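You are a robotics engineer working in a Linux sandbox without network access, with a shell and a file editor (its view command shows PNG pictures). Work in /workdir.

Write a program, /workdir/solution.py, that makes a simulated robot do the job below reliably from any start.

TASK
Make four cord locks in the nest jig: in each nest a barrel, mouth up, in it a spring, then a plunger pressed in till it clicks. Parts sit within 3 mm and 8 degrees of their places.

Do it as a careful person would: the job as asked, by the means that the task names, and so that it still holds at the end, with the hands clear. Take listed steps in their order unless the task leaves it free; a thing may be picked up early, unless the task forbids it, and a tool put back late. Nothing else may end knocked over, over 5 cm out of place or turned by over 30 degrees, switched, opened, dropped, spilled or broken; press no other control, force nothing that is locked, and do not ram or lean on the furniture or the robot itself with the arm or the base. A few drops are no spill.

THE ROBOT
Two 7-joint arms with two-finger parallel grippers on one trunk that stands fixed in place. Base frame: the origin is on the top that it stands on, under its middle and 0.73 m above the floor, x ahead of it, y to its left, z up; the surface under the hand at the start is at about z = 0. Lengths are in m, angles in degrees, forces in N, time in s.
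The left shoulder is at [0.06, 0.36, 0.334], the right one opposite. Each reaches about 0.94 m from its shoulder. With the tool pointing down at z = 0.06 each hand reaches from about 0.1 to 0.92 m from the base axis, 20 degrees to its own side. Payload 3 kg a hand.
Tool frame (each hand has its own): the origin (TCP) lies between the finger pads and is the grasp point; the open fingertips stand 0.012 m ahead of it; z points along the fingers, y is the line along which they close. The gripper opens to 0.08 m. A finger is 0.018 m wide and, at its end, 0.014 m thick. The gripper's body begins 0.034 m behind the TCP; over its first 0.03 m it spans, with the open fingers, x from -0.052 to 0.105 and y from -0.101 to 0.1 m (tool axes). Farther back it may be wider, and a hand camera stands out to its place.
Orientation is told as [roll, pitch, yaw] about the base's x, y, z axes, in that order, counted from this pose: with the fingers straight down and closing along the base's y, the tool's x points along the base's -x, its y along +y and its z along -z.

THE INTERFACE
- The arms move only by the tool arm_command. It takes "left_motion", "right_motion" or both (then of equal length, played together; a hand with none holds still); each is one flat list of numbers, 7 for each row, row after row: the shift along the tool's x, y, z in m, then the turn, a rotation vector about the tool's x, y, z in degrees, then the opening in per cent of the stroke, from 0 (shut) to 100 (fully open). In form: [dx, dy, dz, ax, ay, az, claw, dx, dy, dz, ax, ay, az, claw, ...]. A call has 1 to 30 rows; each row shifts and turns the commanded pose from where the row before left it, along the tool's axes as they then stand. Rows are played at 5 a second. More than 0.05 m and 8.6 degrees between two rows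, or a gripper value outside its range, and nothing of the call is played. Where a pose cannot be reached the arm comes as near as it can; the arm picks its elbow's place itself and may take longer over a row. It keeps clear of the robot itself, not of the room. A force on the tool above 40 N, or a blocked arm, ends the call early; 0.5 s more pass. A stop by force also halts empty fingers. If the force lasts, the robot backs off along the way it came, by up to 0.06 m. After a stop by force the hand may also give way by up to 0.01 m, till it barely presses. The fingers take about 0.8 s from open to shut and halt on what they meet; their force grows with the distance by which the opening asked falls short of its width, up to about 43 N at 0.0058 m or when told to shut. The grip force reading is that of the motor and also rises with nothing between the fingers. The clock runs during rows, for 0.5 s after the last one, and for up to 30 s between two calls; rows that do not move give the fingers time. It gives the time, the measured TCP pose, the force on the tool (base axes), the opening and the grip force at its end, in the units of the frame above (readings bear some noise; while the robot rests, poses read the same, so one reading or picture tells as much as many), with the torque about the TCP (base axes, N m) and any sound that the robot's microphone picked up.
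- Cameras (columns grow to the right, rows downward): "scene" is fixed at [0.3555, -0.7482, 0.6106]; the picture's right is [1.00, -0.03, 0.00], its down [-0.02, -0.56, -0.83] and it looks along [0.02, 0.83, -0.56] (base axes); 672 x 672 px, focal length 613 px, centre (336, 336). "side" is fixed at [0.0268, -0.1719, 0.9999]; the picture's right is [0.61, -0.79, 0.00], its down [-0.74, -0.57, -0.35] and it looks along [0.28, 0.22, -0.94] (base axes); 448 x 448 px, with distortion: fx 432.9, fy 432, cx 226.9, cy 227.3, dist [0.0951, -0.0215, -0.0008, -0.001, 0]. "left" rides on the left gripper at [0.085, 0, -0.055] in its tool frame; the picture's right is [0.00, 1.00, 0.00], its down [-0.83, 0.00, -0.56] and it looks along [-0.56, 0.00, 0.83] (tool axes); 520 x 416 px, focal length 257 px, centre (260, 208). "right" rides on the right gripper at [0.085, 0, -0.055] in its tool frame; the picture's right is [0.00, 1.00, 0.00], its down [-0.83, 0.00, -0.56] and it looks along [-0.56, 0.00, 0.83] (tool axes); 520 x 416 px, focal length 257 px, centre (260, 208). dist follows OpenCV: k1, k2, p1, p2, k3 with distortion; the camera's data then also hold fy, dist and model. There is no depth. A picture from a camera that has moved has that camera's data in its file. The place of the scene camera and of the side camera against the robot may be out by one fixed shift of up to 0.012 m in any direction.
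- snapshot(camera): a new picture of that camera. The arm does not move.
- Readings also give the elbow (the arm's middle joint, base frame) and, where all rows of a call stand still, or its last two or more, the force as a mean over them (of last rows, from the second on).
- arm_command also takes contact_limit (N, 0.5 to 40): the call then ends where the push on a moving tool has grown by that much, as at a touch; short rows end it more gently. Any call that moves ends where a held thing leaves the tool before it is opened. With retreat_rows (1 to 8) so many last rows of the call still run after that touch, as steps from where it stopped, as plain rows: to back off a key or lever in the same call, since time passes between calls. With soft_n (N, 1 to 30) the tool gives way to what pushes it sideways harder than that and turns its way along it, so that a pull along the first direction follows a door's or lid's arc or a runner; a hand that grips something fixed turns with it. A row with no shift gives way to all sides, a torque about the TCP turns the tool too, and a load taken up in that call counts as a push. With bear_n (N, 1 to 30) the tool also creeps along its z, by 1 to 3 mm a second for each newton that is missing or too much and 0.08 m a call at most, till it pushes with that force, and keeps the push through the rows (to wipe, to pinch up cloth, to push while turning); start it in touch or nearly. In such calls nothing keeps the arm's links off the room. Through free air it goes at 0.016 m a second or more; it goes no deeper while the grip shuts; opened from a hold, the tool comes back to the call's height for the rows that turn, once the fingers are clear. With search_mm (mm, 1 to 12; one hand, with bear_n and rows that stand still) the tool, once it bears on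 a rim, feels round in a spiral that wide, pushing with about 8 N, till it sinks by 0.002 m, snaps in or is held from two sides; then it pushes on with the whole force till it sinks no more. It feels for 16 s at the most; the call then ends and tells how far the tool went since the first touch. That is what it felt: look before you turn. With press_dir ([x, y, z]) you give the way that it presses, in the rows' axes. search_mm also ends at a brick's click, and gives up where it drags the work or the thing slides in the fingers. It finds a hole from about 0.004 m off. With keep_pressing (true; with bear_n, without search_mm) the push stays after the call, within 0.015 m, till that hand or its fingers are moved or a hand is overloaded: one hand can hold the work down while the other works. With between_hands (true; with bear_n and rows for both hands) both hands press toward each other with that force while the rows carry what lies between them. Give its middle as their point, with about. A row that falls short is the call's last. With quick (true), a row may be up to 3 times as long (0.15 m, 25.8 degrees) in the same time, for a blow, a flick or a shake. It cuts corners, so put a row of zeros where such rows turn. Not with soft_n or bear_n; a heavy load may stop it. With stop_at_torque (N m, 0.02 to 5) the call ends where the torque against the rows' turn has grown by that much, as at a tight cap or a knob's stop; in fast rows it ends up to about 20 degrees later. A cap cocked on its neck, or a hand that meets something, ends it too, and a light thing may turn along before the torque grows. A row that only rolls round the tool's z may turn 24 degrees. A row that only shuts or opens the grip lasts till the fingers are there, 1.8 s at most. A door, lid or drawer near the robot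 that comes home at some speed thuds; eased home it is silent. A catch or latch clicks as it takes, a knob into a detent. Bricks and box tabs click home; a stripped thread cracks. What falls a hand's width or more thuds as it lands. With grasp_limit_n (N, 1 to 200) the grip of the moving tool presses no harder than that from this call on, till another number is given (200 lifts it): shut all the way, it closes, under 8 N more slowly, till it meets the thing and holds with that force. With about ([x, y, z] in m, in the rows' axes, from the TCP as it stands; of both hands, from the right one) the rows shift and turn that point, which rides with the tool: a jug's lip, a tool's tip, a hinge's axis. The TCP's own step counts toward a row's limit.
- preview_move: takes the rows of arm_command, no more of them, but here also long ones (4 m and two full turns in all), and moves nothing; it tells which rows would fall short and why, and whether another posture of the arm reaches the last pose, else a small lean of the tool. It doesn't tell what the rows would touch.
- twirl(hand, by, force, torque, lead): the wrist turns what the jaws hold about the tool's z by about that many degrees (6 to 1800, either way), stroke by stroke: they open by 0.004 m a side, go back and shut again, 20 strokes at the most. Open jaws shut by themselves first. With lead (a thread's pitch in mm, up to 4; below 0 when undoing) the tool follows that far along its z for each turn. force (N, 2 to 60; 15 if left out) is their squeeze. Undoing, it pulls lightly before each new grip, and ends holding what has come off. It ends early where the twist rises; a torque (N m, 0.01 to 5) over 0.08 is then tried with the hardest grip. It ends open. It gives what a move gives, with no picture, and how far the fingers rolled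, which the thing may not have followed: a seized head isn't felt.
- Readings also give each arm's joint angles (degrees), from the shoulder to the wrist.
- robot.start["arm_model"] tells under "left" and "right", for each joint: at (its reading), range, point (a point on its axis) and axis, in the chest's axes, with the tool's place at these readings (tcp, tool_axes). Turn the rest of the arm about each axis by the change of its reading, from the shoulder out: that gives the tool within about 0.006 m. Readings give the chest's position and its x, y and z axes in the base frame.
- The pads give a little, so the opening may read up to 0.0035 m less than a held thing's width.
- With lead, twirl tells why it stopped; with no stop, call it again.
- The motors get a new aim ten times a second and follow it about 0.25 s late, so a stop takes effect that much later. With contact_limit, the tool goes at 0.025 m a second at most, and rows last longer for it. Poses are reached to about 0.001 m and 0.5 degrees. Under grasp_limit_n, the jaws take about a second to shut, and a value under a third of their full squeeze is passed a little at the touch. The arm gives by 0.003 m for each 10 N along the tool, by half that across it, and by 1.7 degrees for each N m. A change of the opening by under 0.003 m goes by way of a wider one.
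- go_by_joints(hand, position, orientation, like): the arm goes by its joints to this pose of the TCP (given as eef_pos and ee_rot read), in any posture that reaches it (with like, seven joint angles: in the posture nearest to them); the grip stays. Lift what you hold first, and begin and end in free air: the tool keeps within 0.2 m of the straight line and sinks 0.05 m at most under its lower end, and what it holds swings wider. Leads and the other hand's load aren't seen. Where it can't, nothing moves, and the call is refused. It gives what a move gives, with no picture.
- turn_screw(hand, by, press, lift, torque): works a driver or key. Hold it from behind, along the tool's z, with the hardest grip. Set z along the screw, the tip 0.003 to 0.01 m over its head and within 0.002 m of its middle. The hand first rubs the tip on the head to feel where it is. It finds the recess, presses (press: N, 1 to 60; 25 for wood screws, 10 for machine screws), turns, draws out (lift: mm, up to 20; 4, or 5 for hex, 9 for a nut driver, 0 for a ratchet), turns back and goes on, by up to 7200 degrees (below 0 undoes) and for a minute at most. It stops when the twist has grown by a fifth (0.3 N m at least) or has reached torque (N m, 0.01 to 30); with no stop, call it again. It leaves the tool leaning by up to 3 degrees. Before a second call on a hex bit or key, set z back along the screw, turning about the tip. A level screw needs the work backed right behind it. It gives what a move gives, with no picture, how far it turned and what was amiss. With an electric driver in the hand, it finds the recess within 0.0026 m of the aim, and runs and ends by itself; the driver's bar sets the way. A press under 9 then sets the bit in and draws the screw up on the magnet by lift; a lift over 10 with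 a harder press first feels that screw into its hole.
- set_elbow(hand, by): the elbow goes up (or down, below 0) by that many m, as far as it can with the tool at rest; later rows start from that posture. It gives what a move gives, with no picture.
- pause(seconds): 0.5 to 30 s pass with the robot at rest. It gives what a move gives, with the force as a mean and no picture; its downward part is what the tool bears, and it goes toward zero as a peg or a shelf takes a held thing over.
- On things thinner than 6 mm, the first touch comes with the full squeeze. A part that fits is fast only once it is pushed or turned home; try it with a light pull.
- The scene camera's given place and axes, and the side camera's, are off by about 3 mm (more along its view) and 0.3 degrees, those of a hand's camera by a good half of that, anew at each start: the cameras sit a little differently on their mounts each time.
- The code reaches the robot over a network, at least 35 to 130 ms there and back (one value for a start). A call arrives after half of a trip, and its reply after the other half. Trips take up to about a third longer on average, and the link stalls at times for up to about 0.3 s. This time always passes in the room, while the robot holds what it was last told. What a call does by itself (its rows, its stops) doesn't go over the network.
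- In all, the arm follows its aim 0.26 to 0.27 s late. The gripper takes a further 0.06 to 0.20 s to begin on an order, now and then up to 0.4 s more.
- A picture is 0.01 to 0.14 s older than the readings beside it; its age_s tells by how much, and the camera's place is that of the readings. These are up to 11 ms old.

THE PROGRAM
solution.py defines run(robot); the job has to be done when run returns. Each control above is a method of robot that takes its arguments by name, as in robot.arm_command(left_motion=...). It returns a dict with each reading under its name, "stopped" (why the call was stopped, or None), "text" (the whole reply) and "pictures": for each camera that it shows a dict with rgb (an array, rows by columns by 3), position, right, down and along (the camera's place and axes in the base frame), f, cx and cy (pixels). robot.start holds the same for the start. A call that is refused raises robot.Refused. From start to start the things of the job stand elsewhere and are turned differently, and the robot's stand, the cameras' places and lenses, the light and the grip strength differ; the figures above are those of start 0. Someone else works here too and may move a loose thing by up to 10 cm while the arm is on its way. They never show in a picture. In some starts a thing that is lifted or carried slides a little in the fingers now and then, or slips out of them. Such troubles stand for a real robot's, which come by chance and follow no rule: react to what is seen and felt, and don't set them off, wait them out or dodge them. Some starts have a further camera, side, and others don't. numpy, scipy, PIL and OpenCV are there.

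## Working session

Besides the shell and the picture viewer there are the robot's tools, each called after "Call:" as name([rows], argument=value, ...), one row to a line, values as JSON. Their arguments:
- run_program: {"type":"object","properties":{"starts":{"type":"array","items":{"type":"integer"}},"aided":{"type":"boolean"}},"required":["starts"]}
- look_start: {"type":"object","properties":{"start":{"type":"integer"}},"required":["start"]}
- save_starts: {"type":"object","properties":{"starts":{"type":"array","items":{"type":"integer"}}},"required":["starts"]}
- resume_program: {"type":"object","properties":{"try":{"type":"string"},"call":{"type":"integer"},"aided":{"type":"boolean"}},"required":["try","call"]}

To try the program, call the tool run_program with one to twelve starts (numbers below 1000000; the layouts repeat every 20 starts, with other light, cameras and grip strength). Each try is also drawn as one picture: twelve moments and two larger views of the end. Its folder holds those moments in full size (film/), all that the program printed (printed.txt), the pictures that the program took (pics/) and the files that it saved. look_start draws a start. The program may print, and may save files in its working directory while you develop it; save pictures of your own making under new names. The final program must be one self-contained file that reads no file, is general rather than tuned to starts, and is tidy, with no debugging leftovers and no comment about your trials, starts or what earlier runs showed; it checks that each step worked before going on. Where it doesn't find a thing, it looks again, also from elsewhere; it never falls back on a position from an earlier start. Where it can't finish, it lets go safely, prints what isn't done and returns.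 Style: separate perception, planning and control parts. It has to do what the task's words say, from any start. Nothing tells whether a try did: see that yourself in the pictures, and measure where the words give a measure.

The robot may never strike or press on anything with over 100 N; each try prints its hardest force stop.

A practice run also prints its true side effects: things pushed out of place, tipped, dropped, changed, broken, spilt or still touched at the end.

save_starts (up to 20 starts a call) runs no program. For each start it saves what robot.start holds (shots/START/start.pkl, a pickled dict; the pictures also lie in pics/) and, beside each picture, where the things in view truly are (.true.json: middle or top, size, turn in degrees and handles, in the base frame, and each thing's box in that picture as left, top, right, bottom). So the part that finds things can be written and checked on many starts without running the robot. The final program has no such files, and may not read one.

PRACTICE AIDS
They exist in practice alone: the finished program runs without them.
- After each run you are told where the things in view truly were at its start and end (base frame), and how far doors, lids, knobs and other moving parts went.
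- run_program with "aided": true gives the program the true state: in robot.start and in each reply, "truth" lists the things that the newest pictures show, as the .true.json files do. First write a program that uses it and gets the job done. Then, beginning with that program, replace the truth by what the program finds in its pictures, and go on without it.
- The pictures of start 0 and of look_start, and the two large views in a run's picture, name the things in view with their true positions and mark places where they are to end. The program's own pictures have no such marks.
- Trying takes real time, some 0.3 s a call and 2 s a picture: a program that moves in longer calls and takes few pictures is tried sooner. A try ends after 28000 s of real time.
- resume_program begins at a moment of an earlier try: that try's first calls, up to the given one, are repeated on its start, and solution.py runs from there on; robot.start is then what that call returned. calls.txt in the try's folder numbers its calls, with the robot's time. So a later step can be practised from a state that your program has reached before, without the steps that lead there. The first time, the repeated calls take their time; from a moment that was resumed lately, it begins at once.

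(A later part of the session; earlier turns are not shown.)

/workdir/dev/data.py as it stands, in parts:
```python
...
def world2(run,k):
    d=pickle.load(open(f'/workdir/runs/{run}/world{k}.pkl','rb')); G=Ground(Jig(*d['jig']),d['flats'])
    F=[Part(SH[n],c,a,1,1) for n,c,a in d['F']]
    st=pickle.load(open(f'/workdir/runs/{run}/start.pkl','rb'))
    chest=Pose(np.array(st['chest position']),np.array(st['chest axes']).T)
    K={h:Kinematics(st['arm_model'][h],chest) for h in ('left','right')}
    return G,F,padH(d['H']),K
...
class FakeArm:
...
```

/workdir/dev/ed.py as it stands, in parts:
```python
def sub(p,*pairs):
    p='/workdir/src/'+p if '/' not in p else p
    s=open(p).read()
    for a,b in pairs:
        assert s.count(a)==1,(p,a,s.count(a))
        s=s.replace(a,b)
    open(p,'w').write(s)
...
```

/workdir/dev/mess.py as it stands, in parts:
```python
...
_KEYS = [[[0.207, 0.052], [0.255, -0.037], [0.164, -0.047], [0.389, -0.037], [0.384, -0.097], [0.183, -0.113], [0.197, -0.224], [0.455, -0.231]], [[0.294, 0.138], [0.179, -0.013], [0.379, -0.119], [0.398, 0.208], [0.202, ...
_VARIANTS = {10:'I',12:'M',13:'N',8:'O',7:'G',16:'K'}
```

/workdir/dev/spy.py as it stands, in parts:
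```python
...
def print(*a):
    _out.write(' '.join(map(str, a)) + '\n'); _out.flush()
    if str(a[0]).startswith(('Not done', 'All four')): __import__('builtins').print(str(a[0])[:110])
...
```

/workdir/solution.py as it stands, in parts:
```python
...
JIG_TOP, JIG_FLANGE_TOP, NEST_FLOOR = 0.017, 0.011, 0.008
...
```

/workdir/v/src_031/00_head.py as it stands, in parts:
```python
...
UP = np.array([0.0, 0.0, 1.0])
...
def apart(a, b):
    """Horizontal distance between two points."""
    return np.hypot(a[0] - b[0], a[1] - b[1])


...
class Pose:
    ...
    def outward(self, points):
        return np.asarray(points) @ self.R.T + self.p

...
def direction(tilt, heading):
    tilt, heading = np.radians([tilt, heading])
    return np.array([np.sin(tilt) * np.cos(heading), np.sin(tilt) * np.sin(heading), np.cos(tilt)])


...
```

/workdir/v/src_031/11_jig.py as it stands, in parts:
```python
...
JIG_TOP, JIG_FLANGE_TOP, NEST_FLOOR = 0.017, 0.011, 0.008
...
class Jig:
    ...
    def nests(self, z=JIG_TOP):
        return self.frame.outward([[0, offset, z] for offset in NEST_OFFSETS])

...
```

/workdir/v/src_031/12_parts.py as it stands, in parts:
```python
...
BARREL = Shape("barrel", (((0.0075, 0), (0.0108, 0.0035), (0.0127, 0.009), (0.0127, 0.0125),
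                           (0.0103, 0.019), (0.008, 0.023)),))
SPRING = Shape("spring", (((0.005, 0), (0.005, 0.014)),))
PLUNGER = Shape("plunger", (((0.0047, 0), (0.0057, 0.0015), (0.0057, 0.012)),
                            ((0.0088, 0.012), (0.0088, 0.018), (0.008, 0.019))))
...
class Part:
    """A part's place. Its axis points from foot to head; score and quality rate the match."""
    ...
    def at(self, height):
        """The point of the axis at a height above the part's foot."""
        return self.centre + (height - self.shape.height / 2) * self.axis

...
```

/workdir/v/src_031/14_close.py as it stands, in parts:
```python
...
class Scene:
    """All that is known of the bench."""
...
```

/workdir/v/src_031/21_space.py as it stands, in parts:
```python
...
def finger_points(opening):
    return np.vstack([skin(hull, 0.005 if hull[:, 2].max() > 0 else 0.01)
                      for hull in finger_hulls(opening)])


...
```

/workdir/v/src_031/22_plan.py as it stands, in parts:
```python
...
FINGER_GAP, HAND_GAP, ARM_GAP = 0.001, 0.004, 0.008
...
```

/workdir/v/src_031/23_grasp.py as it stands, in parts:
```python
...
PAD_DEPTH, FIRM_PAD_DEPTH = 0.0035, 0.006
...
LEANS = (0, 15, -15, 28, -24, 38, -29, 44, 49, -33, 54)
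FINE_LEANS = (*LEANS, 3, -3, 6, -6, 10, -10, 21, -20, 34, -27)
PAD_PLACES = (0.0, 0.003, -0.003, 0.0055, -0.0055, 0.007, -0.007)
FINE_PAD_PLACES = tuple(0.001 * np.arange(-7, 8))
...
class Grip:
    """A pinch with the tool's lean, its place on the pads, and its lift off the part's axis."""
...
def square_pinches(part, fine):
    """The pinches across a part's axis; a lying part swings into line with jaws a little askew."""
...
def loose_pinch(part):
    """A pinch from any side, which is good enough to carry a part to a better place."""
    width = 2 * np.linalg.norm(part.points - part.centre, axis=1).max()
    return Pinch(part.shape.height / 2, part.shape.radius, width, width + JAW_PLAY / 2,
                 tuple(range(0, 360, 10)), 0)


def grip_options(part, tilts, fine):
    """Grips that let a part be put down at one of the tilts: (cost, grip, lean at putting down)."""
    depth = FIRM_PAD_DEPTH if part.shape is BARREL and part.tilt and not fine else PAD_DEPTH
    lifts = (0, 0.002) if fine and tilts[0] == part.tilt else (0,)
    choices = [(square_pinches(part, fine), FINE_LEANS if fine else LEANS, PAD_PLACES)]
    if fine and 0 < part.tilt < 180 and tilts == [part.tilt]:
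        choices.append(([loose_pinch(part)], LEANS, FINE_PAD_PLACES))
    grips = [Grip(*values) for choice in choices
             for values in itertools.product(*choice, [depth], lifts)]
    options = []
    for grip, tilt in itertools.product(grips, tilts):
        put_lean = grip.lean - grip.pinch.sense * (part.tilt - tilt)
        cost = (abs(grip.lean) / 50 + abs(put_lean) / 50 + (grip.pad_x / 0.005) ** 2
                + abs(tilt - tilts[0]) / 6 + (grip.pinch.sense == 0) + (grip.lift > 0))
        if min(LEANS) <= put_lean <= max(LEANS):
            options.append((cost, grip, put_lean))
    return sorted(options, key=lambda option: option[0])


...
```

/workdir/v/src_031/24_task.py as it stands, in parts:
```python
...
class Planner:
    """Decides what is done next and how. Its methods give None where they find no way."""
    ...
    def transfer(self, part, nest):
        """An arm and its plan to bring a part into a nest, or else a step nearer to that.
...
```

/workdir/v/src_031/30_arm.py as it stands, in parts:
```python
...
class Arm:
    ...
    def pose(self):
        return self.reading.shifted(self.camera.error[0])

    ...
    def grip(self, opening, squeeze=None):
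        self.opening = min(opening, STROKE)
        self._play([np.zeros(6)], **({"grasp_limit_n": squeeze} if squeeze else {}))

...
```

```bash
cd /workdir && cat src/12_parts.py src/14_close.py
```

```text
# ---- The parts ------------------------------------------------------------------------

@dataclass(frozen=True)
class Shape:
    """A solid of revolution made of convex pieces, each a list of (radius, height) circles."""
    name: str
    pieces: tuple

    @cached_property
    def height(self):
        return self.pieces[-1][-1][1]

    @cached_property
    def radius(self):
        return max(radius for piece in self.pieces for radius, _ in piece)

    @cached_property
    def hulls(self):
        return [np.vstack([radius * RING + (height - self.height / 2) * UP
                           for radius, height in piece]) for piece in self.pieces]


RING = circle(20)
BARREL = Shape("barrel", (((0.0075, 0), (0.0108, 0.0035), (0.0127, 0.009), (0.0127, 0.0125),
                           (0.0103, 0.019), (0.008, 0.023)),))
SPRING = Shape("spring", (((0.005, 0), (0.005, 0.014)),))
PLUNGER = Shape("plunger", (((0.0047, 0), (0.0057, 0.0015), (0.0057, 0.012)),
                            ((0.0088, 0.012), (0.0088, 0.018), (0.008, 0.019))))
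THUMB_NUT = Shape("thumb nut", (((0.015, 0), (0.015, 0.015)),))
BLACK_SHAPES = (BARREL, PLUNGER, THUMB_NUT)
CONVINCING_QUALITY = {BARREL: 0.8, SPRING: 0.0, PLUNGER: 0.8, THUMB_NUT: 0.5}
BORE_RADIUS = 0.007


@dataclass(frozen=True, eq=False)
class Part:
    """A part's place. Its axis points from foot to head; score and quality rate the match."""
    shape: Shape
    centre: np.ndarray
    axis: np.ndarray
    score: float = 0.0
    quality: float = 0.0

    @staticmethod
    def standing(shape, foot):
        return Part(shape, foot + shape.height / 2 * UP, UP)

    @cached_property
    def frame(self):
        side = unit(np.cross(self.axis, UP if abs(self.axis[2]) < 0.9 else [1.0, 0, 0]))
        return Pose(self.centre, np.column_stack([side, np.cross(self.axis, side), self.axis]))

    @cached_property
    def hulls(self):
        return [self.frame.outward(hull) for hull in self.shape.hulls]

    @property
    def points(self):
        return np.vstack(self.hulls)

    @property
    def tilt(self):
        return angle_between(self.axis, UP)

    @property
    def convincing(self):
        return self.quality > CONVINCING_QUALITY[self.shape]

    def at(self, height):
        """The point of the axis at a height above the part's foot."""
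        return self.centre + (height - self.shape.height / 2) * self.axis

    def seen_from(self, pose):
        return replace(self, centre=pose.inward(self.centre), axis=self.axis @ pose.R)

    def carried_by(self, pose):
        return replace(self, centre=pose.outward(self.centre), axis=pose.R @ self.axis)

    def points_at(self, eye):
        return (eye - self.centre) @ self.axis > 0

    def faces(self, eye):
        """The outlines that show from a point, as sets of corners, the farthest first."""
        ahead = self.points_at(eye)
        if self.shape is BARREL:
            end = self.frame.outward(BORE_RADIUS * RING + (ahead - 0.5) * BARREL.height * UP)
            return self.hulls + [end] * int(((eye - end[0]) @ self.axis > 0) == ahead)
        if self.shape is SPRING:
            return self.hulls + [self.frame.outward(0.004 * RING + end * SPRING.height * UP)
                                 for end in (-0.5, 0.5)]
        return [face for hull in self.hulls[::1 if ahead else -1]
                for face in (hull, hull[-len(RING):] if ahead else hull[:len(RING)])]


LYING_AXES = [direction(90, heading) for heading in range(0, 360, 45)]
SLANTED_AXES = [direction(tilt, heading)
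                for tilt in (30, 60, 135) for heading in range(20, 360, 45)]
RESTING_AXES = {BARREL: [UP, -UP, *LYING_AXES], PLUNGER: [UP, -UP, *LYING_AXES],
                SPRING: [UP, *LYING_AXES[:4]], THUMB_NUT: [UP]}
EDGE_WORTH = 0.002


def edge_directions(image, faint):
    """Vectors at twice each edge's angle, about 1 long where its slope is well above faint."""
    down, right = np.gradient(image)
    energy = right ** 2 + down ** 2
    scale = (energy + blur(energy, 2.0)) / 2 + faint ** 2
    return (right ** 2 - down ** 2) / scale, 2 * right * down / scale


def drawn_edges(covers):
    """The edges of faces that are drawn one over another."""
    drawing = np.zeros_like(covers[0])
    for shade, cover in zip((1, 2, -1, 1), covers):
        drawing += cover * (shade - drawing)
    return edge_directions(drawing, 0.3)


def correlate(terms):
    return sum(cv2.filter2D(np.float32(evidence), -1, template, borderType=cv2.BORDER_CONSTANT)
               for evidence, template in terms)


class Patch:
    """The evidence in one view round one spot, against which outlines are matched."""

    def __init__(self, view, spot, usable, nests=()):
        self.view, self.eye = view, view.eye
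        self.pixel = float(self.eye.inward(spot)[2] / view.focal)
        half = int(0.036 / self.pixel)
        self.corner = view.project(spot).round() - half
        steps = np.arange(2 * half + 1)
        self.pixels = np.dstack(np.meshgrid(steps, steps)) + self.corner
        self.usable = sample(usable, self.pixels)
        rims = [nest + NEST_RADIUS * RING for nest in nests]
        self.in_nest = sample(view.stencil(rims), self.pixels)

    def cut(self, image):
        return sample(image, self.pixels) * self.usable

    @cached_property
    def plastic(self):
        """A nest is dark by itself, so plastic has to be darker there."""
        darker = np.clip((self.view.darkness - 1.0) / 0.2, -1, 1)
        return np.where(self.in_nest > 0.5, self.cut(darker), self.cut(self.view.plastic))

    @cached_property
    def edges(self):
        off_rims = 1 - cv2.morphologyEx(self.in_nest, cv2.MORPH_GRADIENT, disc(2))
        light = blur(np.log(sample(self.view.grey, self.pixels) + 10), 0.7)
        weight = cv2.erode(self.usable, disc(1)) * off_rims * (EDGE_WORTH / self.pixel)
        return [layer * weight for layer in edge_directions(light, 0.025)]

    @cached_property
    def bore(self):
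        """Evidence of a barrel's bore, which is darker than the plastic round it."""
        shade = -np.log(sample(self.view.grey, self.pixels) + 10)
        near = np.linalg.norm(self.pixels - self.pixels.mean((0, 1)), axis=2) * self.pixel < 0.016
        body = shade[near & (self.plastic >= min(0.5, self.plastic[near].max()))]
        return np.clip((shade - np.percentile(body, 40) - 0.1) / 0.1, -1, 2) * self.usable

    @cached_property
    def wire(self):
        return self.cut(self.view.wire)

    @property
    def thin_lines(self):
        light, bar = np.log(sample(self.view.grey, self.pixels) + 30), np.ones((7, 1))
        return blur(cv2.morphologyEx(light, cv2.MORPH_CLOSE, bar)
                    - cv2.morphologyEx(light, cv2.MORPH_OPEN, bar), 1.2)

    def covers(self, part):
        """The share of each pixel round a part's centre that each of its faces covers."""
        fine, middle = 4, self.view.project(part.centre)
        outlines = [self.view.project(face) - middle for face in part.faces(self.eye.p)]
        half = int(np.abs(np.vstack(outlines)).max()) + 3
        size, covers = 2 * half + 1, []
        for outline in outlines:
            canvas = np.zeros((size * fine, size * fine), np.uint8)
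            corners = np.round(((outline + half + 0.5) * fine - 0.5) * 16).astype(np.int32)
            cv2.fillConvexPoly(canvas, cv2.convexHull(corners), 255, shift=4)
            covers.append(cv2.resize(canvas, (size, size), interpolation=cv2.INTER_AREA))
        return np.float32(covers) / 255

    def scores(self, part, by_bore):
        """The evidence (m2) that a part covers, for each pixel as its centre; and its seen area."""
        covers = self.covers(part)
        outline = covers.max(0)
        if part.shape is SPRING:
            outline -= covers[1:].min(0)
            terms = [(self.wire, outline)]
        else:
            terms = [(self.plastic, outline), *zip(self.edges, drawn_edges(covers))]
        if by_bore and part.points_at(self.eye.p):
            terms += [(self.bore, mouth) for mouth in covers[1:]]
        middle = self.view.project(part.centre) - self.corner
        seen = (cv2.getRectSubPix(self.usable, outline.shape, middle.tolist()) * outline).sum()
        return correlate(terms) * self.pixel ** 2, seen * self.pixel ** 2

    def outline_quality(self, part):
        """How well a part's edges alone match, within a few pixels of its place."""
        covers = self.covers(part)
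        scores = correlate(zip(self.edges, drawn_edges(covers)))
        scores = cv2.dilate(scores, disc(0.0015 / self.pixel))
        middle = self.view.project(part.centre) - self.corner
        return sample(scores, middle[None, None]).item() / covers.max(0).sum()


def best_match(parts):
    return max(parts, key=lambda part: part.score)


class Matcher:
    """Fits parts to what several views show round one spot.

    by_bore is for a part that is known to be a barrel: its dark bore then tells its attitude.
    """
    LATTICE = box_corners(*[np.linspace(-1, 1, 7)] * 3)

    def __init__(self, views, spot, ground, others=(), by_bore=False):
        ignore = [hull for other in others for hull in other.hulls]
        self.spot, self.ground, self.by_bore = spot, ground, by_bore
        nests = ground.jig.nests()
        self.patches = [Patch(view, spot, view.unobstructed & ~view.stencil(ignore, grow=2), nests)
                        for view in views]
        self.weights = np.array([1 / patch.pixel for patch in self.patches])
        self.weights /= self.weights.sum()

    def place(self, part, reach):
        """Shifts a part, by about reach at most, to where it matches best on the ground."""
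        maps, areas = zip(*(patch.scores(part, self.by_bore) for patch in self.patches))
        centre = part.centre
        for zoom in (1, 4, 16):
            if zoom < 16:
                limits = self.ground.resting_heights(replace(part, centre=centre))
            trials = np.r_[centre[:2], np.clip(centre[2], *limits)] + self.LATTICE * reach / zoom
            trials[:, 2] = np.clip(trials[:, 2], *limits)
            scores = self.weights @ [
                cv2.remap(scores, np.float32(patch.view.project(trials[None]) - patch.corner), None,
                          cv2.INTER_LANCZOS4)[0] for patch, scores in zip(self.patches, maps)]
            centre = trials[scores.argmax()]
        area = max(self.weights @ areas, part.shape.radius ** 2)
        return Part(part.shape, centre, part.axis, scores.max(), scores.max() / area)

    def best(self, shape, axes, centre=None, reach=0.006):
        centre = self.spot if centre is None else centre
        return best_match(self.place(Part(shape, centre, axis), reach) for axis in axes)

    def best_at_rest(self, shapes, centre=None):
        """The shape that both explains most of the evidence and is best filled by it."""
        return max((self.best(shape, RESTING_AXES[shape], centre) for shape in shapes),
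                   key=lambda part: part.score * abs(part.quality))

    def refine(self, part, level=False):
        """Turns and shifts a part to the nearest best match; its axis may be kept level."""
        part = self.place(part, 0.002)
        for step in np.radians([16, 10, 6, 3]):
            axes = unit((part.axis + step * circle(5) @ part.frame.R.T) * [1, 1, not level])
            part = best_match([part, self.best(part.shape, axes, part.centre, 0.002)])
        return part


# ---- Close looks ----------------------------------------------------------------------

ASSEMBLY = (BARREL, SPRING, PLUNGER)
SEATS = {BARREL: NEST_FLOOR, SPRING: 0.0105, PLUNGER: 0.024}
BARREL_TOP = NEST_FLOOR + BARREL.height
# A nest's stage is the number of parts in it, and one more once the plunger has clicked.
UNPRESSED, FINISHED = 3, 4


def seated(shape, nest):
    return Part.standing(shape, np.r_[nest[:2], SEATS[shape]])


@dataclass
class Scene:
    """All that is known of the bench."""
    ground: Ground
    clutter: np.ndarray
    loose: list
    stages: list

    @property
    def nests(self):
        return self.ground.jig.nests()

    def parts(self, but=None):
        fitted = [seated(shape, nest) for nest, stage in zip(self.nests, self.stages)
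                  for shape in ASSEMBLY[:stage]]
        return [part for part in self.loose if part is not but] + fitted


def identify(views, guess, scene):
    """The kind, place and attitude of the part that close views show near a guess."""
    matcher = Matcher(views, guess.centre, scene.ground, scene.parts(but=guess))
    centre = matcher.place(guess, 0.012).centre
    rest = matcher.best_at_rest([SPRING] if guess.shape is SPRING else BLACK_SHAPES, centre)
    if rest.shape is BARREL:
        matcher = Matcher(views, rest.centre, scene.ground, scene.parts(but=guess), by_bore=True)
        rest = matcher.best_at_rest([BARREL])
    if rest.tilt == 90:
        rest = matcher.refine(rest, level=rest.shape is SPRING)
    else:
        rest = matcher.place(rest, 0.002)
    free = matcher.refine(matcher.best(rest.shape, LYING_AXES + SLANTED_AXES, rest.centre, 0.004))
    # A barrel is round enough to rest in any attitude; the other parts seldom lean.
    margin = 0 if rest.shape is BARREL else 0.1 * max(rest.score, 4 * rest.shape.radius ** 2)
    better = free.score > rest.score + margin
    return free if better and angle_between(free.axis, rest.axis) > 18 else rest


def relocate(views, part, scene):
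    matcher = Matcher(views, part.centre, scene.ground, scene.parts(but=part))
    return matcher.place(part, reach=np.array([0.005, 0.005, 0.0]))


def count_in_nest(view, nest, load=None):
    """How many parts a view shows in a nest; None if it has no good sight of that."""
    barrel, spring, plunger = (seated(shape, nest) for shape in ASSEMBLY)
    top = barrel.at(BARREL.height)
    slant = angle_between(unit(view.eye.p - top), UP)
    outline = view.stencil([barrel.centre + 0.9 * (barrel.points - barrel.centre)])
    hidden = ~view.clear | view.stencil(load.carried_by(view.tool).hulls if load else [], grow=4)
    if (slant > 44 or view.pixel_size(top) > 0.001 or hidden[outline].any()
            or sample(~hidden, view.project(barrel.points[None])).min() < 1):
        return None
    grey, mouth = view.grey, view.stencil([top + 0.8 * BORE_RADIUS * RING])
    body = grey[outline & ~view.stencil([top + BORE_RADIUS * RING], grow=1)]
    steel = np.percentile(sample(grey, view.project(nest + 0.021 * RING[None])), 75)
    if np.percentile(grey[mouth], 10) > 0.65 * np.median(body):
        patch = Patch(view, plunger.centre, view.clear, [nest])
        if np.median(body) < 0.43 * steel and patch.outline_quality(plunger) > 0.45:
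            return 3
        return 0
    if np.percentile(body, 75) > 0.43 * steel:
        return 0
    # The barrel has some play, so the darkest of several places is taken to miss its bright rim.
    coils = np.argwhere(mouth & view.stencil(spring.hulls))[:, ::-1]
    shifts = view.project(top + 0.001 * RING) - view.project(top)
    shine = sample(grey, coils + shifts[:, None]).mean(1).min() / np.median(body) - 0.38
    if abs(shine) < 0.014 * (slant - 29):
        return None
    return 2 if shine > 0 else 1


def count_by_vote(views, nest):
    counts = [count for view in views if (count := count_in_nest(view, nest)) is not None]
    return max(counts, key=counts.count, default=None)


def barrel_is_upright(views, nest, ground):
    matcher = Matcher(views, seated(BARREL, nest).centre, ground, by_bore=True)
    return matcher.best(BARREL, RESTING_AXES[BARREL] + SLANTED_AXES, reach=0.002).tilt == 0


def sag(views, load):
    """How far a held part seems to have slid in the fingers, seen against several backgrounds."""
    view = views[-1]
    part = load.carried_by(view.tool)
    patches = [Patch(replace(view, picture={**view.picture, "rgb": other.picture["rgb"]}),
                     part.centre, view.clear) for other in views]
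    patch = patches[-1]
    if load.shape is SPRING:
        lines = np.min([other.thin_lines for other in patches], 0)
        usual = np.median(lines[sample(view.stencil(part.hulls), patch.pixels) > 0]) + 1e-3
        coils = np.clip(2 * lines / usual - 1, -1, 0.7) * patch.usable
        terms = [(coils, patch.covers(part).max(0))]
    else:
        terms = zip(np.mean([other.edges for other in patches], 0), drawn_edges(patch.covers(part)))
    drops = np.linspace(-0.005, 0.006, 45)
    pixels = view.project(part.centre + drops[None, :, None] * view.tool.R[:, 2]) - patch.corner
    return drops[sample(correlate(terms), pixels).argmax()]
```

```bash
cd /workdir && sed -n 325,345p runs/031_start412/out.txt | cut -c1-220; grep -n -B6 "no way was found" runs/031_start412/out.txt | grep -v shot | grep -i "plunger" | cut -c1-200 | head -30; cat dev/spy.py | head -120
```

```text
found plunger [0.4906, -0.2394, 0.0095] [0.0, 0.0, 1.0] tilt 0 q 1.40
found spring [0.367, -0.0946, 0.007] [0.0, 0.0, 1.0] tilt 0 q 0.73
found spring [0.4315, 0.0029, 0.007] [0.0, 0.0, 1.0] tilt 0 q 0.74
found spring [0.1141, -0.1641, 0.007] [0.0, 0.0, 1.0] tilt 0 q 0.66
found spring [0.4104, 0.0599, 0.007] [0.0, 0.0, 1.0] tilt 0 q 0.65
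LOCKS [0, 0, 0, 0]
   . 204 t355 r J [-3  0  3  0 -1  0  1]  -> [309.5, -25.0, 93.6] [0.1, -0.1, 119.9] F [-0.1, -0.1, -0.8] w 40.3 
   . 205 shot 66 right
   . 206 t358 r J [ 0  0  0  0  0  0 -1]  -> [310.1, -23.7, 93.6] [0.0, -0.2, -179.8] F [-0.7, 0.0, -0.3] w 40.3 
   . 207 shot 67 right
identify 2 plunger [0.3044, -0.0236, 0.0177] [0.811, 0.472, 0.344] tilt 70 q 1.08
   . 208 t361 r J [-3  0  3  0 -1  0  1]  -> [317.7, -1.1, 92.1] [0.0, -20.0, -119.9] F [0.5, 0.1, -0.2] w 40.3 
   . 209 shot 68 right
   . 210 t366 r J [ 1  0 -1  0  2  0 -1]  -> [284.4, -41.5, 92.5] [-0.2, -19.9, 40.0] F [0.1, 0.4, 0.1] w 40.3 
   . 211 shot 69 right
identify 4 plunger [0.3056, -0.0259, 0.0161] [0.694, 0.63, 0.348] tilt 70 q 1.13
plan None
Setback: no way was found to take the plunger.
   . 212 t390 r J [ 1  0 -1  0  0  0  0]  -> [420.4, -520.8, 360.3] [0.0, -0.1, 0.1] F [-0.2, 0.2, 0.4] w 40.3 
   . 213 t390 r 1 x [0. 0. 0.]  -> [420.5, -520.6, 360.0] [0.0, -0.1, 0.2] F [-0.6, 0.5, 0.4] w 40.3 
   . 214 t395 r J [0 0 0 0 0 0 0]  -> [540.3, -440.1, 340.2] [-0.1, 9.8, 179.9] F [0.4, -0.5, 0.5] w 40.3 
340-identify 4 plunger [0.3056, -0.0259, 0.0161] [0.694, 0.63, 0.348] tilt 70 q 1.13
342:Setback: no way was found to take the plunger.
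530-identify 4 plunger [0.306, -0.0252, 0.0161] [0.654, 0.671, 0.35] tilt 70 q 1.11
532:Setback: no way was found to take the plunger.
723-identify 4 plunger [0.306, -0.0253, 0.0164] [0.654, 0.671, 0.35] tilt 70 q 1.16
725:Setback: no way was found to take the plunger.
1366-identify 4 plunger [0.307, -0.0225, 0.0171] [-0.846, 0.531, -0.04] tilt 92 q 0.84
1368:Setback: no way was found to take the plunger.
1480-identify 4 plunger [0.306, -0.0256, 0.016] [0.776, 0.59, 0.221] tilt 77 q 1.15
1482:Setback: no way was found to take the plunger.
1653-identify 4 plunger [0.3056, -0.025, 0.0162] [0.74, 0.572, 0.354] tilt 69 q 1.22
1655:Setback: no way was found to take the plunger.
1828-identify 4 plunger [0.3083, -0.0235, 0.019] [-0.575, 0.76, -0.303] tilt 108 q 0.97
1830:Setback: no way was found to take the plunger.
2173-identify 4 plunger [0.3051, -0.0225, 0.0192] [0.937, 0.007, -0.349] tilt 110 q 1.04
2175:Setback: no way was found to take the plunger.
2349-identify 4 plunger [0.3059, -0.0251, 0.0166] [0.654, 0.671, 0.35] tilt 70 q 1.17
2351:Setback: no way was found to take the plunger.
2520-identify 4 plunger [0.307, -0.0254, 0.0161] [0.69, 0.67, 0.274] tilt 74 q 1.00
2522:Setback: no way was found to take the plunger.


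# ---- development wrapper ----
import pickle as _pk, time as _tm
_out = open('out.txt', 'w')
def print(*a):
    _out.write(' '.join(map(str, a)) + '\n'); _out.flush()
    if str(a[0]).startswith(('Not done', 'All four')): __import__('builtins').print(str(a[0])[:110])
class _Spy:
    def __init__(s, robot):
        s._r = robot; s.Refused = robot.Refused; s.start = robot.start; s.n = 0; s.last = robot.start
        s.f = open('shots.pkl', 'wb'); s.truth = robot.start.get('truth'); s.k = 0
        _pk.dump({k: v for k, v in robot.start.items() if k != 'pictures'}, open('start.pkl', 'wb'))
    def __getattr__(s, name):
        def call(**k):
            try:
                r = getattr(s._r, name)(**k)
            except s.Refused as e:
                print('   .', name, 'REFUSED', str(e)[:200], {a: np.round(b, 3).tolist() for a, b in k.items() if a in ('position', 'orientation', 'like')}); raise
            s.n += 1
            if name == 'snapshot':
                c = k['camera']; s.truth = r.get('truth')
                p = dict(r['pictures'][c]); p['rgb'] = cv2.imencode('.png', p['rgb'])[1]
                _pk.dump(dict(n=s.n, side=c, pic=p, truth=r.get('truth'), last={a: b for a, b in s.last.items() if a.startswith(('left_', 'right_'))}), s.f); s.f.flush()
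                print('   .', s.n, 'shot', s.k, c); s.k += 1
            elif 'time' in r:
                s.last = r
                h = k.get('hand') or ('left' if 'left_motion' in k else 'right')
                m = np.reshape(k.get(h + '_motion', [0] * 7), (-1, 7))
                extra = [l[:150] for l in r['text'].split('\n') if not l.startswith(('time', 'left_', 'right_', 'chest', 'head', 'left joints', 'right joints'))]
                what = 'J %s' % np.round(np.array(r[h + '_joint angles']) - k['like']).astype(int) if name == 'go_by_joints' else '%d x %s' % (len(m), (m[:, :3].sum(0) * 1000).round(1))
                print('   .', s.n, 't%.0f' % r['time'], h[0], what, {a: b for a, b in k.items() if a in ('contact_limit', 'grasp_limit_n', 'bear_n', 'search_mm')} or '', '->', np.round(np.array(r[h + '_eef_pos']) * 1000, 1).tolist(), r[h + '_ee_rot'], 'F', r[h + '_wrist_force'], 'w', round(r[h + '_gripper_width'] * 1000, 1), extra or '')
            return r
        return call
def _wrap(owner, name, after):
    f = getattr(owner, name) if owner else globals()[name]
    def g(*a, **k):
        r = f(*a, **k); after(r, *a); return r
    if owner: setattr(owner, name, g)
    else: globals()[name] = g
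def _P(p): return '%s %s %s tilt %.0f q %.2f' % (p.shape.name, p.centre.round(4).tolist(), p.axis.round(3).tolist(), p.tilt, p.quality)
def _adopt(r, job, ground, views, loose):
    if not loose: return
    jig = ground.jig
    print('JIG', [[float(x) for x in (jig.x, jig.y, jig.yaw, 0)], [[a.camera.error.tolist(), [float(x) for x in a.camera.bench_hue], float(a.camera.bench_grey)] for a in job.arms], {k: v.tolist() for k, v in ground.flats.items()}])
    for p in loose: print('found', _P(p))
    print('LOCKS', [min(3, int(x)) for x in job.stages])
    _pk.dump(dict(jig=(jig.x, jig.y, jig.yaw), flats=ground.flats, H=job.scene.clutter, F=[(f.shape.name, f.centre, f.axis) for f in job.scene.parts()]), open('world%d.pkl' % job.surveys, 'wb'))
_wrap(Job, 'adopt', _adopt)
_wrap(None, 'calibrate', lambda r, *a: print('misfit', round(r[1], 3)))
_wrap(None, 'identify', lambda r, v, *a: print('identify', len(v), _P(r)))
_wrap(None, 'relocate', lambda r, v, p, *a: print('relocate', len(v), ((r.centre - p.centre) * 1000).round(1), round(r.quality, 2)))
_wrap(None, 'sag', lambda r, v, l: print('sag', l.shape.name, round(r * 1000, 1)))
_wrap(None, 'count_in_nest', lambda r, v, n, l=None: print('   count', r, n[:2].round(3), 'load' if l else ''))
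_wrap(Job, 'confirm', lambda r, job, *a: print('LOCKS', [min(3, int(x)) for x in job.stages]))
_wrap(Planner, 'transfer', lambda r, s, p, n: print('plan', r and (r[0].side, 'lean', r[1].grip.lean, r[1].grip.pad_x, 'put', r[1].put.pose.roll_pitch_yaw().round().tolist(), r[1].goal.spot.round(3).tolist(), r[1].goal.nest, round(float(r[1].cost), 1))))
_retreat, _let = Arm.retreat, Arm.let_go
def _r2(arm):
    if arm.load is not None and getattr(arm, '_told', None) is not arm.load:
        arm._told = h = arm.load; print('HELD', h.shape.name, h.centre.round(5).tolist(), h.axis.round(4).tolist())
    _retreat(arm)
def _l2(arm): print('RELEASE' if arm.width > .005 else 'EMPTY'); _let(arm)
Arm.retreat, Arm.let_go = _r2, _l2
_run = run
def run(robot):
    np.set_printoptions(suppress=True, precision=4, linewidth=200)
    t = _tm.time(); c = _tm.process_time()
    try:
        _run(_Spy(robot))
    except Exception:
        import traceback; print(traceback.format_exc()); raise
    print('real', round(_tm.time() - t), 'cpu', round(_tm.process_time() - c), 'MB', __import__('resource').getrusage(0).ru_maxrss >> 10)
```

```bash
cd /workdir && cat src/11_jig.py; sed -n 1,132p src/13_scene.py
```

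```text
# ---- The jig, and the cameras' mounting errors ----------------------------------------

JIG_TOP, JIG_FLANGE_TOP, NEST_FLOOR = 0.017, 0.011, 0.008
JIG_HALF_WIDTH, JIG_HALF_LENGTH, JIG_FLANGE_END = 0.029, 0.0925, 0.117
NEST_RADIUS = 0.0133
NEST_OFFSETS = 0.045 * (np.arange(4) - 1.5)


@dataclass(frozen=True)
class Jig:
    x: float
    y: float
    yaw: float

    @property
    def frame(self):
        turn = Rotation.from_euler("z", self.yaw, degrees=True).as_matrix()
        return Pose(np.array([self.x, self.y, 0.0]), turn)

    def nests(self, z=JIG_TOP):
        return self.frame.outward([[0, offset, z] for offset in NEST_OFFSETS])

    def hulls(self):
        sides = (-JIG_HALF_WIDTH, JIG_HALF_WIDTH)
        return [self.frame.outward(box_corners(sides, (-end, end), (0, top)))
                for end, top in ((JIG_FLANGE_END, JIG_FLANGE_TOP), (JIG_HALF_LENGTH, JIG_TOP))]


def find_jig(views):
    """The grey block with four pits in a row, to within a few mm; None if there is none."""
    cell = 0.003
    grid = bench_grid(JIG_TOP, cell)
    steel = median_of_views([v.look_up((v.hue[..., 0] / 0.15).clip(0, 1), grid) for v in views], 2)
    light = median_of_views([v.look_up(np.log(v.grey + 4), grid) for v in views])
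    pits = cv2.morphologyEx(light, cv2.MORPH_BLACKHAT, disc(0.018 / cell)).clip(0, 0.3) / 0.3
    reach = np.arange(-42, 43) * cell
    around = np.stack(np.broadcast_arrays(reach[:, None], reach, 0), -1)

    def contrast(image, inside, outside):
        return cv2.filter2D(image, -1, np.float32(inside / inside.sum() - outside / outside.sum()))

    best, jig = 0.2, None
    for yaw in range(-90, 90, 3):
        across, along, _ = np.abs(Jig(0, 0, yaw).frame.inward(around)).transpose(2, 0, 1)
        off_nest = np.hypot(across, np.abs(along[..., None] - NEST_OFFSETS).min(-1)) - NEST_RADIUS
        off_block = np.maximum(across - JIG_HALF_WIDTH, along - JIG_FLANGE_END)
        score = (np.maximum(contrast(steel, off_block < 0, np.abs(off_block - 0.006) < 0.005), 0)
                 * contrast(pits, off_nest < 0, (off_nest > 0) & (off_block < -0.005)))
        if score.max() > best:
            best = score.max()
            jig = Jig(*grid[np.unravel_index(score.argmax(), score.shape)][:2].tolist(), yaw)
    return jig


def peak_places(profiles):
    """The place of each profile's maximum, to a fraction of a sample."""
    picks = np.clip(profiles.argmax(1), 1, profiles.shape[1] - 2)
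    before, at, after = (profiles[np.arange(len(picks)), picks + d] for d in (-1, 0, 1))
    bend = np.minimum(before - 2 * at + after, -1e-9)
    return picks + np.clip(0.5 * (before - after) / bend, -1, 1)


def rim_pixels(view, centre, radius, window):
    """Pixels on the edge of a level, round hole that is darker than its rim."""
    step, spokes = 0.0002, circle(40)
    radii = radius + np.arange(-window, window, step)
    profiles = view.look_up(view.grey, centre + spokes[:, None] * radii[:, None])
    sigma = 0.5 * view.pixel_size(centre) / step
    slopes = ndimage.gaussian_filter1d(np.nan_to_num(profiles), sigma, axis=1, order=1)
    found = radii[0] + step * peak_places(slopes)
    return view.project(centre + spokes * found[:, None])[np.isfinite(profiles).all(1)]


def calibrate(views, jig):
    """Fits the cameras' errors and the jig's place to the nests' rims in close views.

    Returns the jig and the median misfit in pixels.
    """
    cameras = list({id(view.camera): view.camera for view in views}.values())
    usual = np.tile(np.repeat([0.001, 0.0002, 0.002, np.radians(0.2)], [2, 1, 3, 3]), len(cameras))

    def misfits(values):
        for camera, error in zip(cameras, values[3:].reshape(-1, 3, 3)):
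            camera.error = error.copy()
        nests = Jig(*values[:3]).nests()
        errors = [np.tile(0.1 * values[3:] / usual, 50)]
        for view, pixels in zip(views, rims):
            off = np.linalg.norm(view.on_level(pixels, JIG_TOP)[:, None] - nests, axis=2).min(1)
            errors.append((off - NEST_RADIUS) / view.pixel_size(jig.frame.p))
        return np.concatenate(errors)

    best = np.r_[jig.x, jig.y, jig.yaw, np.ravel([camera.error for camera in cameras])]
    for window in (0.007, 0.004, 0.002):
        rims = [np.vstack([rim_pixels(view, nest, NEST_RADIUS, window) for nest in jig.nests()])
                for view in views]
        best = least_squares(misfits, best, loss="cauchy", f_scale=150 * window,
                             x_scale=np.r_[0.001, 0.001, 1.0, usual]).x
        jig = Jig(*best[:3])
        left = np.median(np.abs(misfits(best)))
    return jig, left


# ---- What else stands on the bench ----------------------------------------------------

FLAT_TOP, TRAY_FLOOR, TRAY_RIM_WIDTH, HOLDER_HOLE_FLOOR = 0.011, 0.004, 0.009, 0.006
PRESS_ROD_TOP, TALLEST = 0.14, 0.28
WORK_AREA = box_corners((-0.02, 0.7), (-0.54, 0.52), (0.0,))


def find_flats(views):
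    """The corners of the red tray and of the wooden holder, by name."""
    grid = bench_grid(FLAT_TOP - 0.003)
    blue, red = (median_of_views([view.look_up(view.hue[..., k], grid) for view in views], 2)
                 for k in (0, 1))
    flats = {}
    for name, mask in (("tray", red > 0.4), ("holder", (red > 0.1) & (blue < -0.11))):
        labels, count = ndimage.label(cv2.morphologyEx(np.uint8(mask), cv2.MORPH_OPEN, disc(3)))
        for label in range(1, count + 1):
            box = cv2.minAreaRect(grid[labels == label][:, :2].copy())
            if 0.07 < min(box[1]) < 0.125 and 0.13 < max(box[1]) < 0.185:
                outline = cv2.boxPoints(box)
                flats[name] = np.array([[*xy, z] for xy in outline for z in (0, FLAT_TOP)])
    return flats


class Ground:
    """The surfaces on which parts rest: the bench, the jig, the tray and the holder."""

    def __init__(self, jig, flats):
        self.jig, self.flats = jig, flats
        flanges, block = (footprint(hull) for hull in jig.hulls())
        self.heights = np.zeros(block.shape, np.float32)
        for corners in flats.values():
            self.heights[footprint(corners)] = FLAT_TOP
        if "tray" in flats:
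            floor = cv2.erode(np.uint8(footprint(flats["tray"])), disc(TRAY_RIM_WIDTH / CELL))
            self.heights[floor > 0] = TRAY_FLOOR
        self.heights[flanges], self.heights[block] = JIG_FLANGE_TOP, JIG_TOP
        nests = np.any([footprint(nest + (NEST_RADIUS - CELL) * RING) for nest in jig.nests()], 0)
        self.heights[nests] = NEST_FLOOR
        hollowed = np.where(flanges & ~block, np.float32(0.003), self.heights)
        if "holder" in flats:
            hollowed[footprint(flats["holder"])] = HOLDER_HOLE_FLOOR
        heaped = np.where(nests, np.float32(BARREL_TOP), self.heights)
        self.bounds = cv2.erode(hollowed, disc(3)), cv2.dilate(heaped, disc(1))

    @property
    def hulls(self):
        return (*self.jig.hulls(), *self.flats.values())

    def resting_heights(self, part):
        """The lowest and the highest that a part's centre can be when it rests where it is."""
        points = part.points
        cells = cells_of(points)
        return [part.centre[2] + (bound[cells] - points[:, 2]).max() for bound in self.bounds]


def likely_spots(views, images, clutter, levels, size):
    """Spots of about that size, off the clutter, where most views agree on the evidence."""
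    def votes_on(grid):
        looks = [view.look_up(image, grid, view.unobstructed) for view, image in zip(views, images)]
        return blur(median_of_views(looks, 2), 1.3)

    floor = bench_grid(0.0, size / 2)
    votes = np.array([votes_on(bench_grid(z, size / 2)) for z in levels])
    cluttered = (distance_to(clutter < 0.02) * CELL > 0.025) & ~footprint(0.14 * RING)
    votes *= (footprint(WORK_AREA) & ~cluttered)[cells_of(floor)]
    labels, count = ndimage.label((votes == cv2.dilate(votes.max(0), disc(4))) & (votes > 0.1))
    peaks = ndimage.maximum_position(votes, labels, range(1, count + 1))
    peaks.sort(key=lambda peak: -votes[peak])
    return [floor[row, column] + levels[level] * UP for level, row, column in peaks[:40]]


def find_parts(views, scene):
    """The parts that a scene does not hold yet, and the thumb nuts that look like them."""
    found = []
    for shapes, evidence, levels, size, least_quality in (
            (BLACK_SHAPES, "plastic", (0.011, 0.02, 0.03, 0.04), 0.006, 0.5),
            ([SPRING], "wire", (0.007, 0.014, 0.021, 0.033), 0.004, -0.1)):
        known = [hull for part in scene.parts() + found for hull in part.hulls]
        images = [np.float16(np.where(view.stencil(known, grow=2), -0.2, getattr(view, evidence)))
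                  for view in views]
        for spot in likely_spots(views, images, scene.clutter, levels, size):
            others, showing = scene.parts() + found, views_of(spot, views)
            taken = any(np.linalg.norm(spot - part.centre) < part.shape.radius for part in others)
            if taken or len(showing) < 2:
                continue
            part = Matcher(showing, spot, scene.ground, others).best_at_rest(shapes)
            if part.quality > least_quality:
                found.append(part)
    return found


def carve_heights(views, parts):
    """An upper bound on the height of all but these parts, for each cell of the bench's grid.

    A point is free where views see the bench, or a known low thing, through it.
    """
    hulls = [hull for part in parts for hull in part.hulls]
    masks = []
    for view in views:
        unknown = ~(view.bare | view.stencil([*view.low_things, *hulls], grow=3))
        masks.append(np.dstack([view.clear, view.bare, unknown, unknown & ~view.large_things()]))
    heights, standing, beside = np.float32(0), True, False
    for z in np.arange(0.01, TALLEST, 0.01):
        grid = bench_grid(z, 2 * CELL) + np.float32([CELL / 2, CELL / 2, 0])
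        counts = sum(np.uint8(view.look_up(mask, grid) > np.float32([0.5, 0.8, 0.2, 0.2]))
                     for view, mask in zip(views, masks))
        seen, bare, unknown, narrow = counts.transpose(2, 0, 1)
        standing = (standing | beside & (seen >= 3)) & (unknown >= 0.8 * seen)
        if z < 0.12:
            # Shiny things mirror the bench in their sides and show only their tops.
            standing |= (narrow >= 3) & (bare <= 0.2 * unknown) & (unknown >= 0.5 * seen)
        heights = np.where(standing, np.float32(z + 0.005), heights)
        # A thing may lean out over its own foot.
        beside = (distance_to(standing) <= 3) & (heights > 0) & (z > 0.08)
    return ndimage.grey_opening(heights, 2).repeat(2, 0).repeat(2, 1)


def map_clutter(views, parts):
    """The clutter's heights, with an allowance for what the views cannot make out."""
    heights, grid = carve_heights(views, parts), bench_grid(0.015)
    # Few views reach the tops of tall things, so these are widened and carried on to the rear.
    tops = heights * ((heights > 0.15) & (grid[..., 0] > 0.25))
    tops = cv2.dilate(tops, np.ones((15, 37)), anchor=(18, 14))
    tops *= distance_to(heights > 0) * CELL < 0.005
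    # The green press base carries thin rods.
    green = median_of_views([view.look_up(view.hue[..., 1], grid) for view in views], 2) < -0.25
    rods = PRESS_ROD_TOP * (distance_to(distance_to(green) * CELL > 0.014) * CELL > 0.04)
    # The outermost cells stand for all that lies beyond them.
    heights[:, [0, -1]] = TALLEST
    return np.float32(np.max([heights, tops, rods], 0))
```

```bash
cd /workdir && cat dev/ed.py | head -20; python - <<'EOF'
import sys; sys.path.insert(0,'dev')
from ed import sub
sub('23_grasp.py',
('''def grip_options(part, tilts, fine):
    """Grips that let a part be put down at one of the tilts: (cost, grip, lean at putting down)."""
    depth = FIRM_PAD_DEPTH if part.shape is BARREL and part.tilt and not fine else PAD_DEPTH
    lifts = (0, 0.002) if fine and tilts[0] == part.tilt else (0,)
    choices = [(square_pinches(part, fine), FINE_LEANS if fine else LEANS, PAD_PLACES)]
    if fine and 0 < part.tilt < 180 and tilts == [part.tilt]:
        choices.append(([loose_pinch(part)], LEANS, FINE_PAD_PLACES))
    grips = [Grip(*values) for choice in choices
             for values in itertools.product(*choice, [depth], lifts)]
''','''def fine_lifts(part, pinch):
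    """How much higher than usual a pinch may be; in a nest it has to clear the jig's top."""
    over_jig = JIG_TOP + 1.2 * FINGER_GAP + PAD_DEPTH - part.at(pinch.height)[2]
    return (0, 0.002, over_jig) if 0.002 < over_jig < 0.0055 else (0, 0.002)


def grip_options(part, tilts, fine):
    """Grips that let a part be put down at one of the tilts: (cost, grip, lean at putting down)."""
    depth = FIRM_PAD_DEPTH if part.shape is BARREL and part.tilt and not fine else PAD_DEPTH
    choices = [(square_pinches(part, fine), FINE_LEANS if fine else LEANS, PAD_PLACES)]
    if fine and part.tilt and tilts == [part.tilt]:
        choices.append(([loose_pinch(part)], LEANS, FINE_PAD_PLACES))
    grips = [Grip(pinch, lean, pad_x, depth, lift) for choice in choices
             for pinch, lean, pad_x in itertools.product(*choice)
             for lift in (fine_lifts(part, pinch) if fine and tilts[0] == part.tilt else (0,))]
'''))
EOF
cat > dev/t102.py <<'EOF'
exec(open('/workdir/dev/data.py').read())
G,F,H,K=world2('031_start412',2)
F=[f for f in F if min(apart(f.centre,n) for n in G.jig.nests())>.02]
N=G.jig.nests()
cases=[(PLUNGER,.0161,70,42),(PLUNGER,.016,77,37),(PLUNGER,.0171,92,150),(PLUNGER,.0175,180,0),(PLUNGER,.0165,180,0),(PLUNGER,.018,135,90),(PLUNGER,.0175,0,0),(PLUNGER,.017,40,90),
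 (SPRING,.015,0,0),(SPRING,.016,0,0),(SPRING,.016,35,90),(SPRING,.016,60,0),(SPRING,.013,90,0),(BARREL,.0195,180,0),(BARREL,.0207,90,0)]
for sh,z,t,h in cases:
    ax=UP if t==0 else -UP if t==180 else direction(t,h)
    p=Part(sh,np.r_[N[1][:2]+[.001,0],z],ax,1,1)
    pl=Planner(Scene(G,H,F+[p],[1,0,1,1]),[FakeArm(K[h],h) for h in ('right','left')])
    t0=time.time(); r=pl.transfer(p,None)
    print(sh.name,z,t,h,r and (r[0].side,r[1].grip.pinch.sense,r[1].grip.lean,r[1].grip.pad_x,round(r[1].grip.lift,4),'tip',round(r[1].pick.pose.outward(finger_points(.02))[:,2].min(),4),round(r[1].cost,1)),round(time.time()-t0,1))
EOF
python dev/t102.py
```

```text
def sub(p,*pairs):
    p='/workdir/src/'+p if '/' not in p else p
    s=open(p).read()
    for a,b in pairs:
        assert s.count(a)==1,(p,a,s.count(a))
        s=s.replace(a,b)
    open(p,'w').write(s)
def between(p,a,b,new):
    p='/workdir/src/'+p if '/' not in p else p
    s=open(p).read(); i=s.index(a); j=s.index(b,i) if b else len(s)
    open(p,'w').write(s[:i]+new+s[j:])
plunger 0.0161 70 42 ('left', -1, 0, 0.0, np.float64(0.0041), 'tip', np.float64(0.0182), np.float64(3.1)) 12.4
plunger 0.016 77 37 ('left', -1, 0, 0.0, np.float64(0.0047), 'tip', np.float64(0.0182), np.float64(3.1)) 11.8
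plunger 0.0171 92 150 ('left', -1, 0, 0.0, np.float64(0.0048), 'tip', np.float64(0.0182), np.float64(3.1)) 12.4
plunger 0.0175 180 0 ('left', 0, 0, np.float64(0.0), np.float64(0.0042), 'tip', np.float64(0.0182), np.float64(4.0)) 22.4
plunger 0.0165 180 0 ('left', 0, 0, np.float64(0.0), np.float64(0.0052), 'tip', np.float64(0.0182), np.float64(4.0)) 20.7
plunger 0.018 135 90 ('left', 0, 0, np.float64(0.0), np.float64(0.0037), 'tip', np.float64(0.0182), np.float64(4.0)) 15.3
plunger 0.0175 0 0 ('left', 1, 0, 0.0, 0, 'tip', np.float64(0.0185), np.float64(2.0)) 3.4
plunger 0.017 40 90 ('left', -1, 0, 0.0, 0.002, 'tip', np.float64(0.0189), np.float64(3.0)) 8.6
spring 0.015 0 0 ('left', 1, 0, 0.0, np.float64(0.0032), 'tip', np.float64(0.0182), np.float64(3.0)) 13.3
spring 0.016 0 0 ('left', 1, 0, 0.0, np.float64(0.0022), 'tip', np.float64(0.0182), np.float64(3.0)) 13.0
spring 0.016 35 90 ('left', -1, 0, 0.0, np.float64(0.0028), 'tip', np.float64(0.0182), np.float64(3.0)) 11.2
spring 0.016 60 0 ('left', 1, 0, 0.0, np.float64(0.0039), 'tip', np.float64(0.0182), np.float64(3.2)) 10.8
spring 0.013 90 0 None 13.0
barrel 0.0195 180 0 ('left', 1, 0, 0.0, 0.002, 'tip', np.float64(0.0195), np.float64(2.9)) 14.2
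barrel 0.0207 90 0 ('left', 1, 0, 0.0, 0.002, 'tip', np.float64(0.0192), np.float64(3.1)) 8.6
```

```bash
cd /workdir && python - <<'EOF'
s=open('dev/mess.py').read()
s=s.replace("                     O=[flip","                     P=[at(SPRING, 35, N(1, NEST_FLOOR, .004), .017, .009), at(PLUNGER, 85, N(3, NEST_FLOOR), .017, .014)],\n                     O=[flip")
s=s[:s.index('_VARIANTS = {')]+"_VARIANTS = {10:'M',12:'M',13:'N',8:'N',7:'G',16:'P'}\n"
open('dev/mess.py','w').write(s)
EOF
cat src/*.py dev/spy.py dev/mess.py > solution.py
```

```text
(no output)
```

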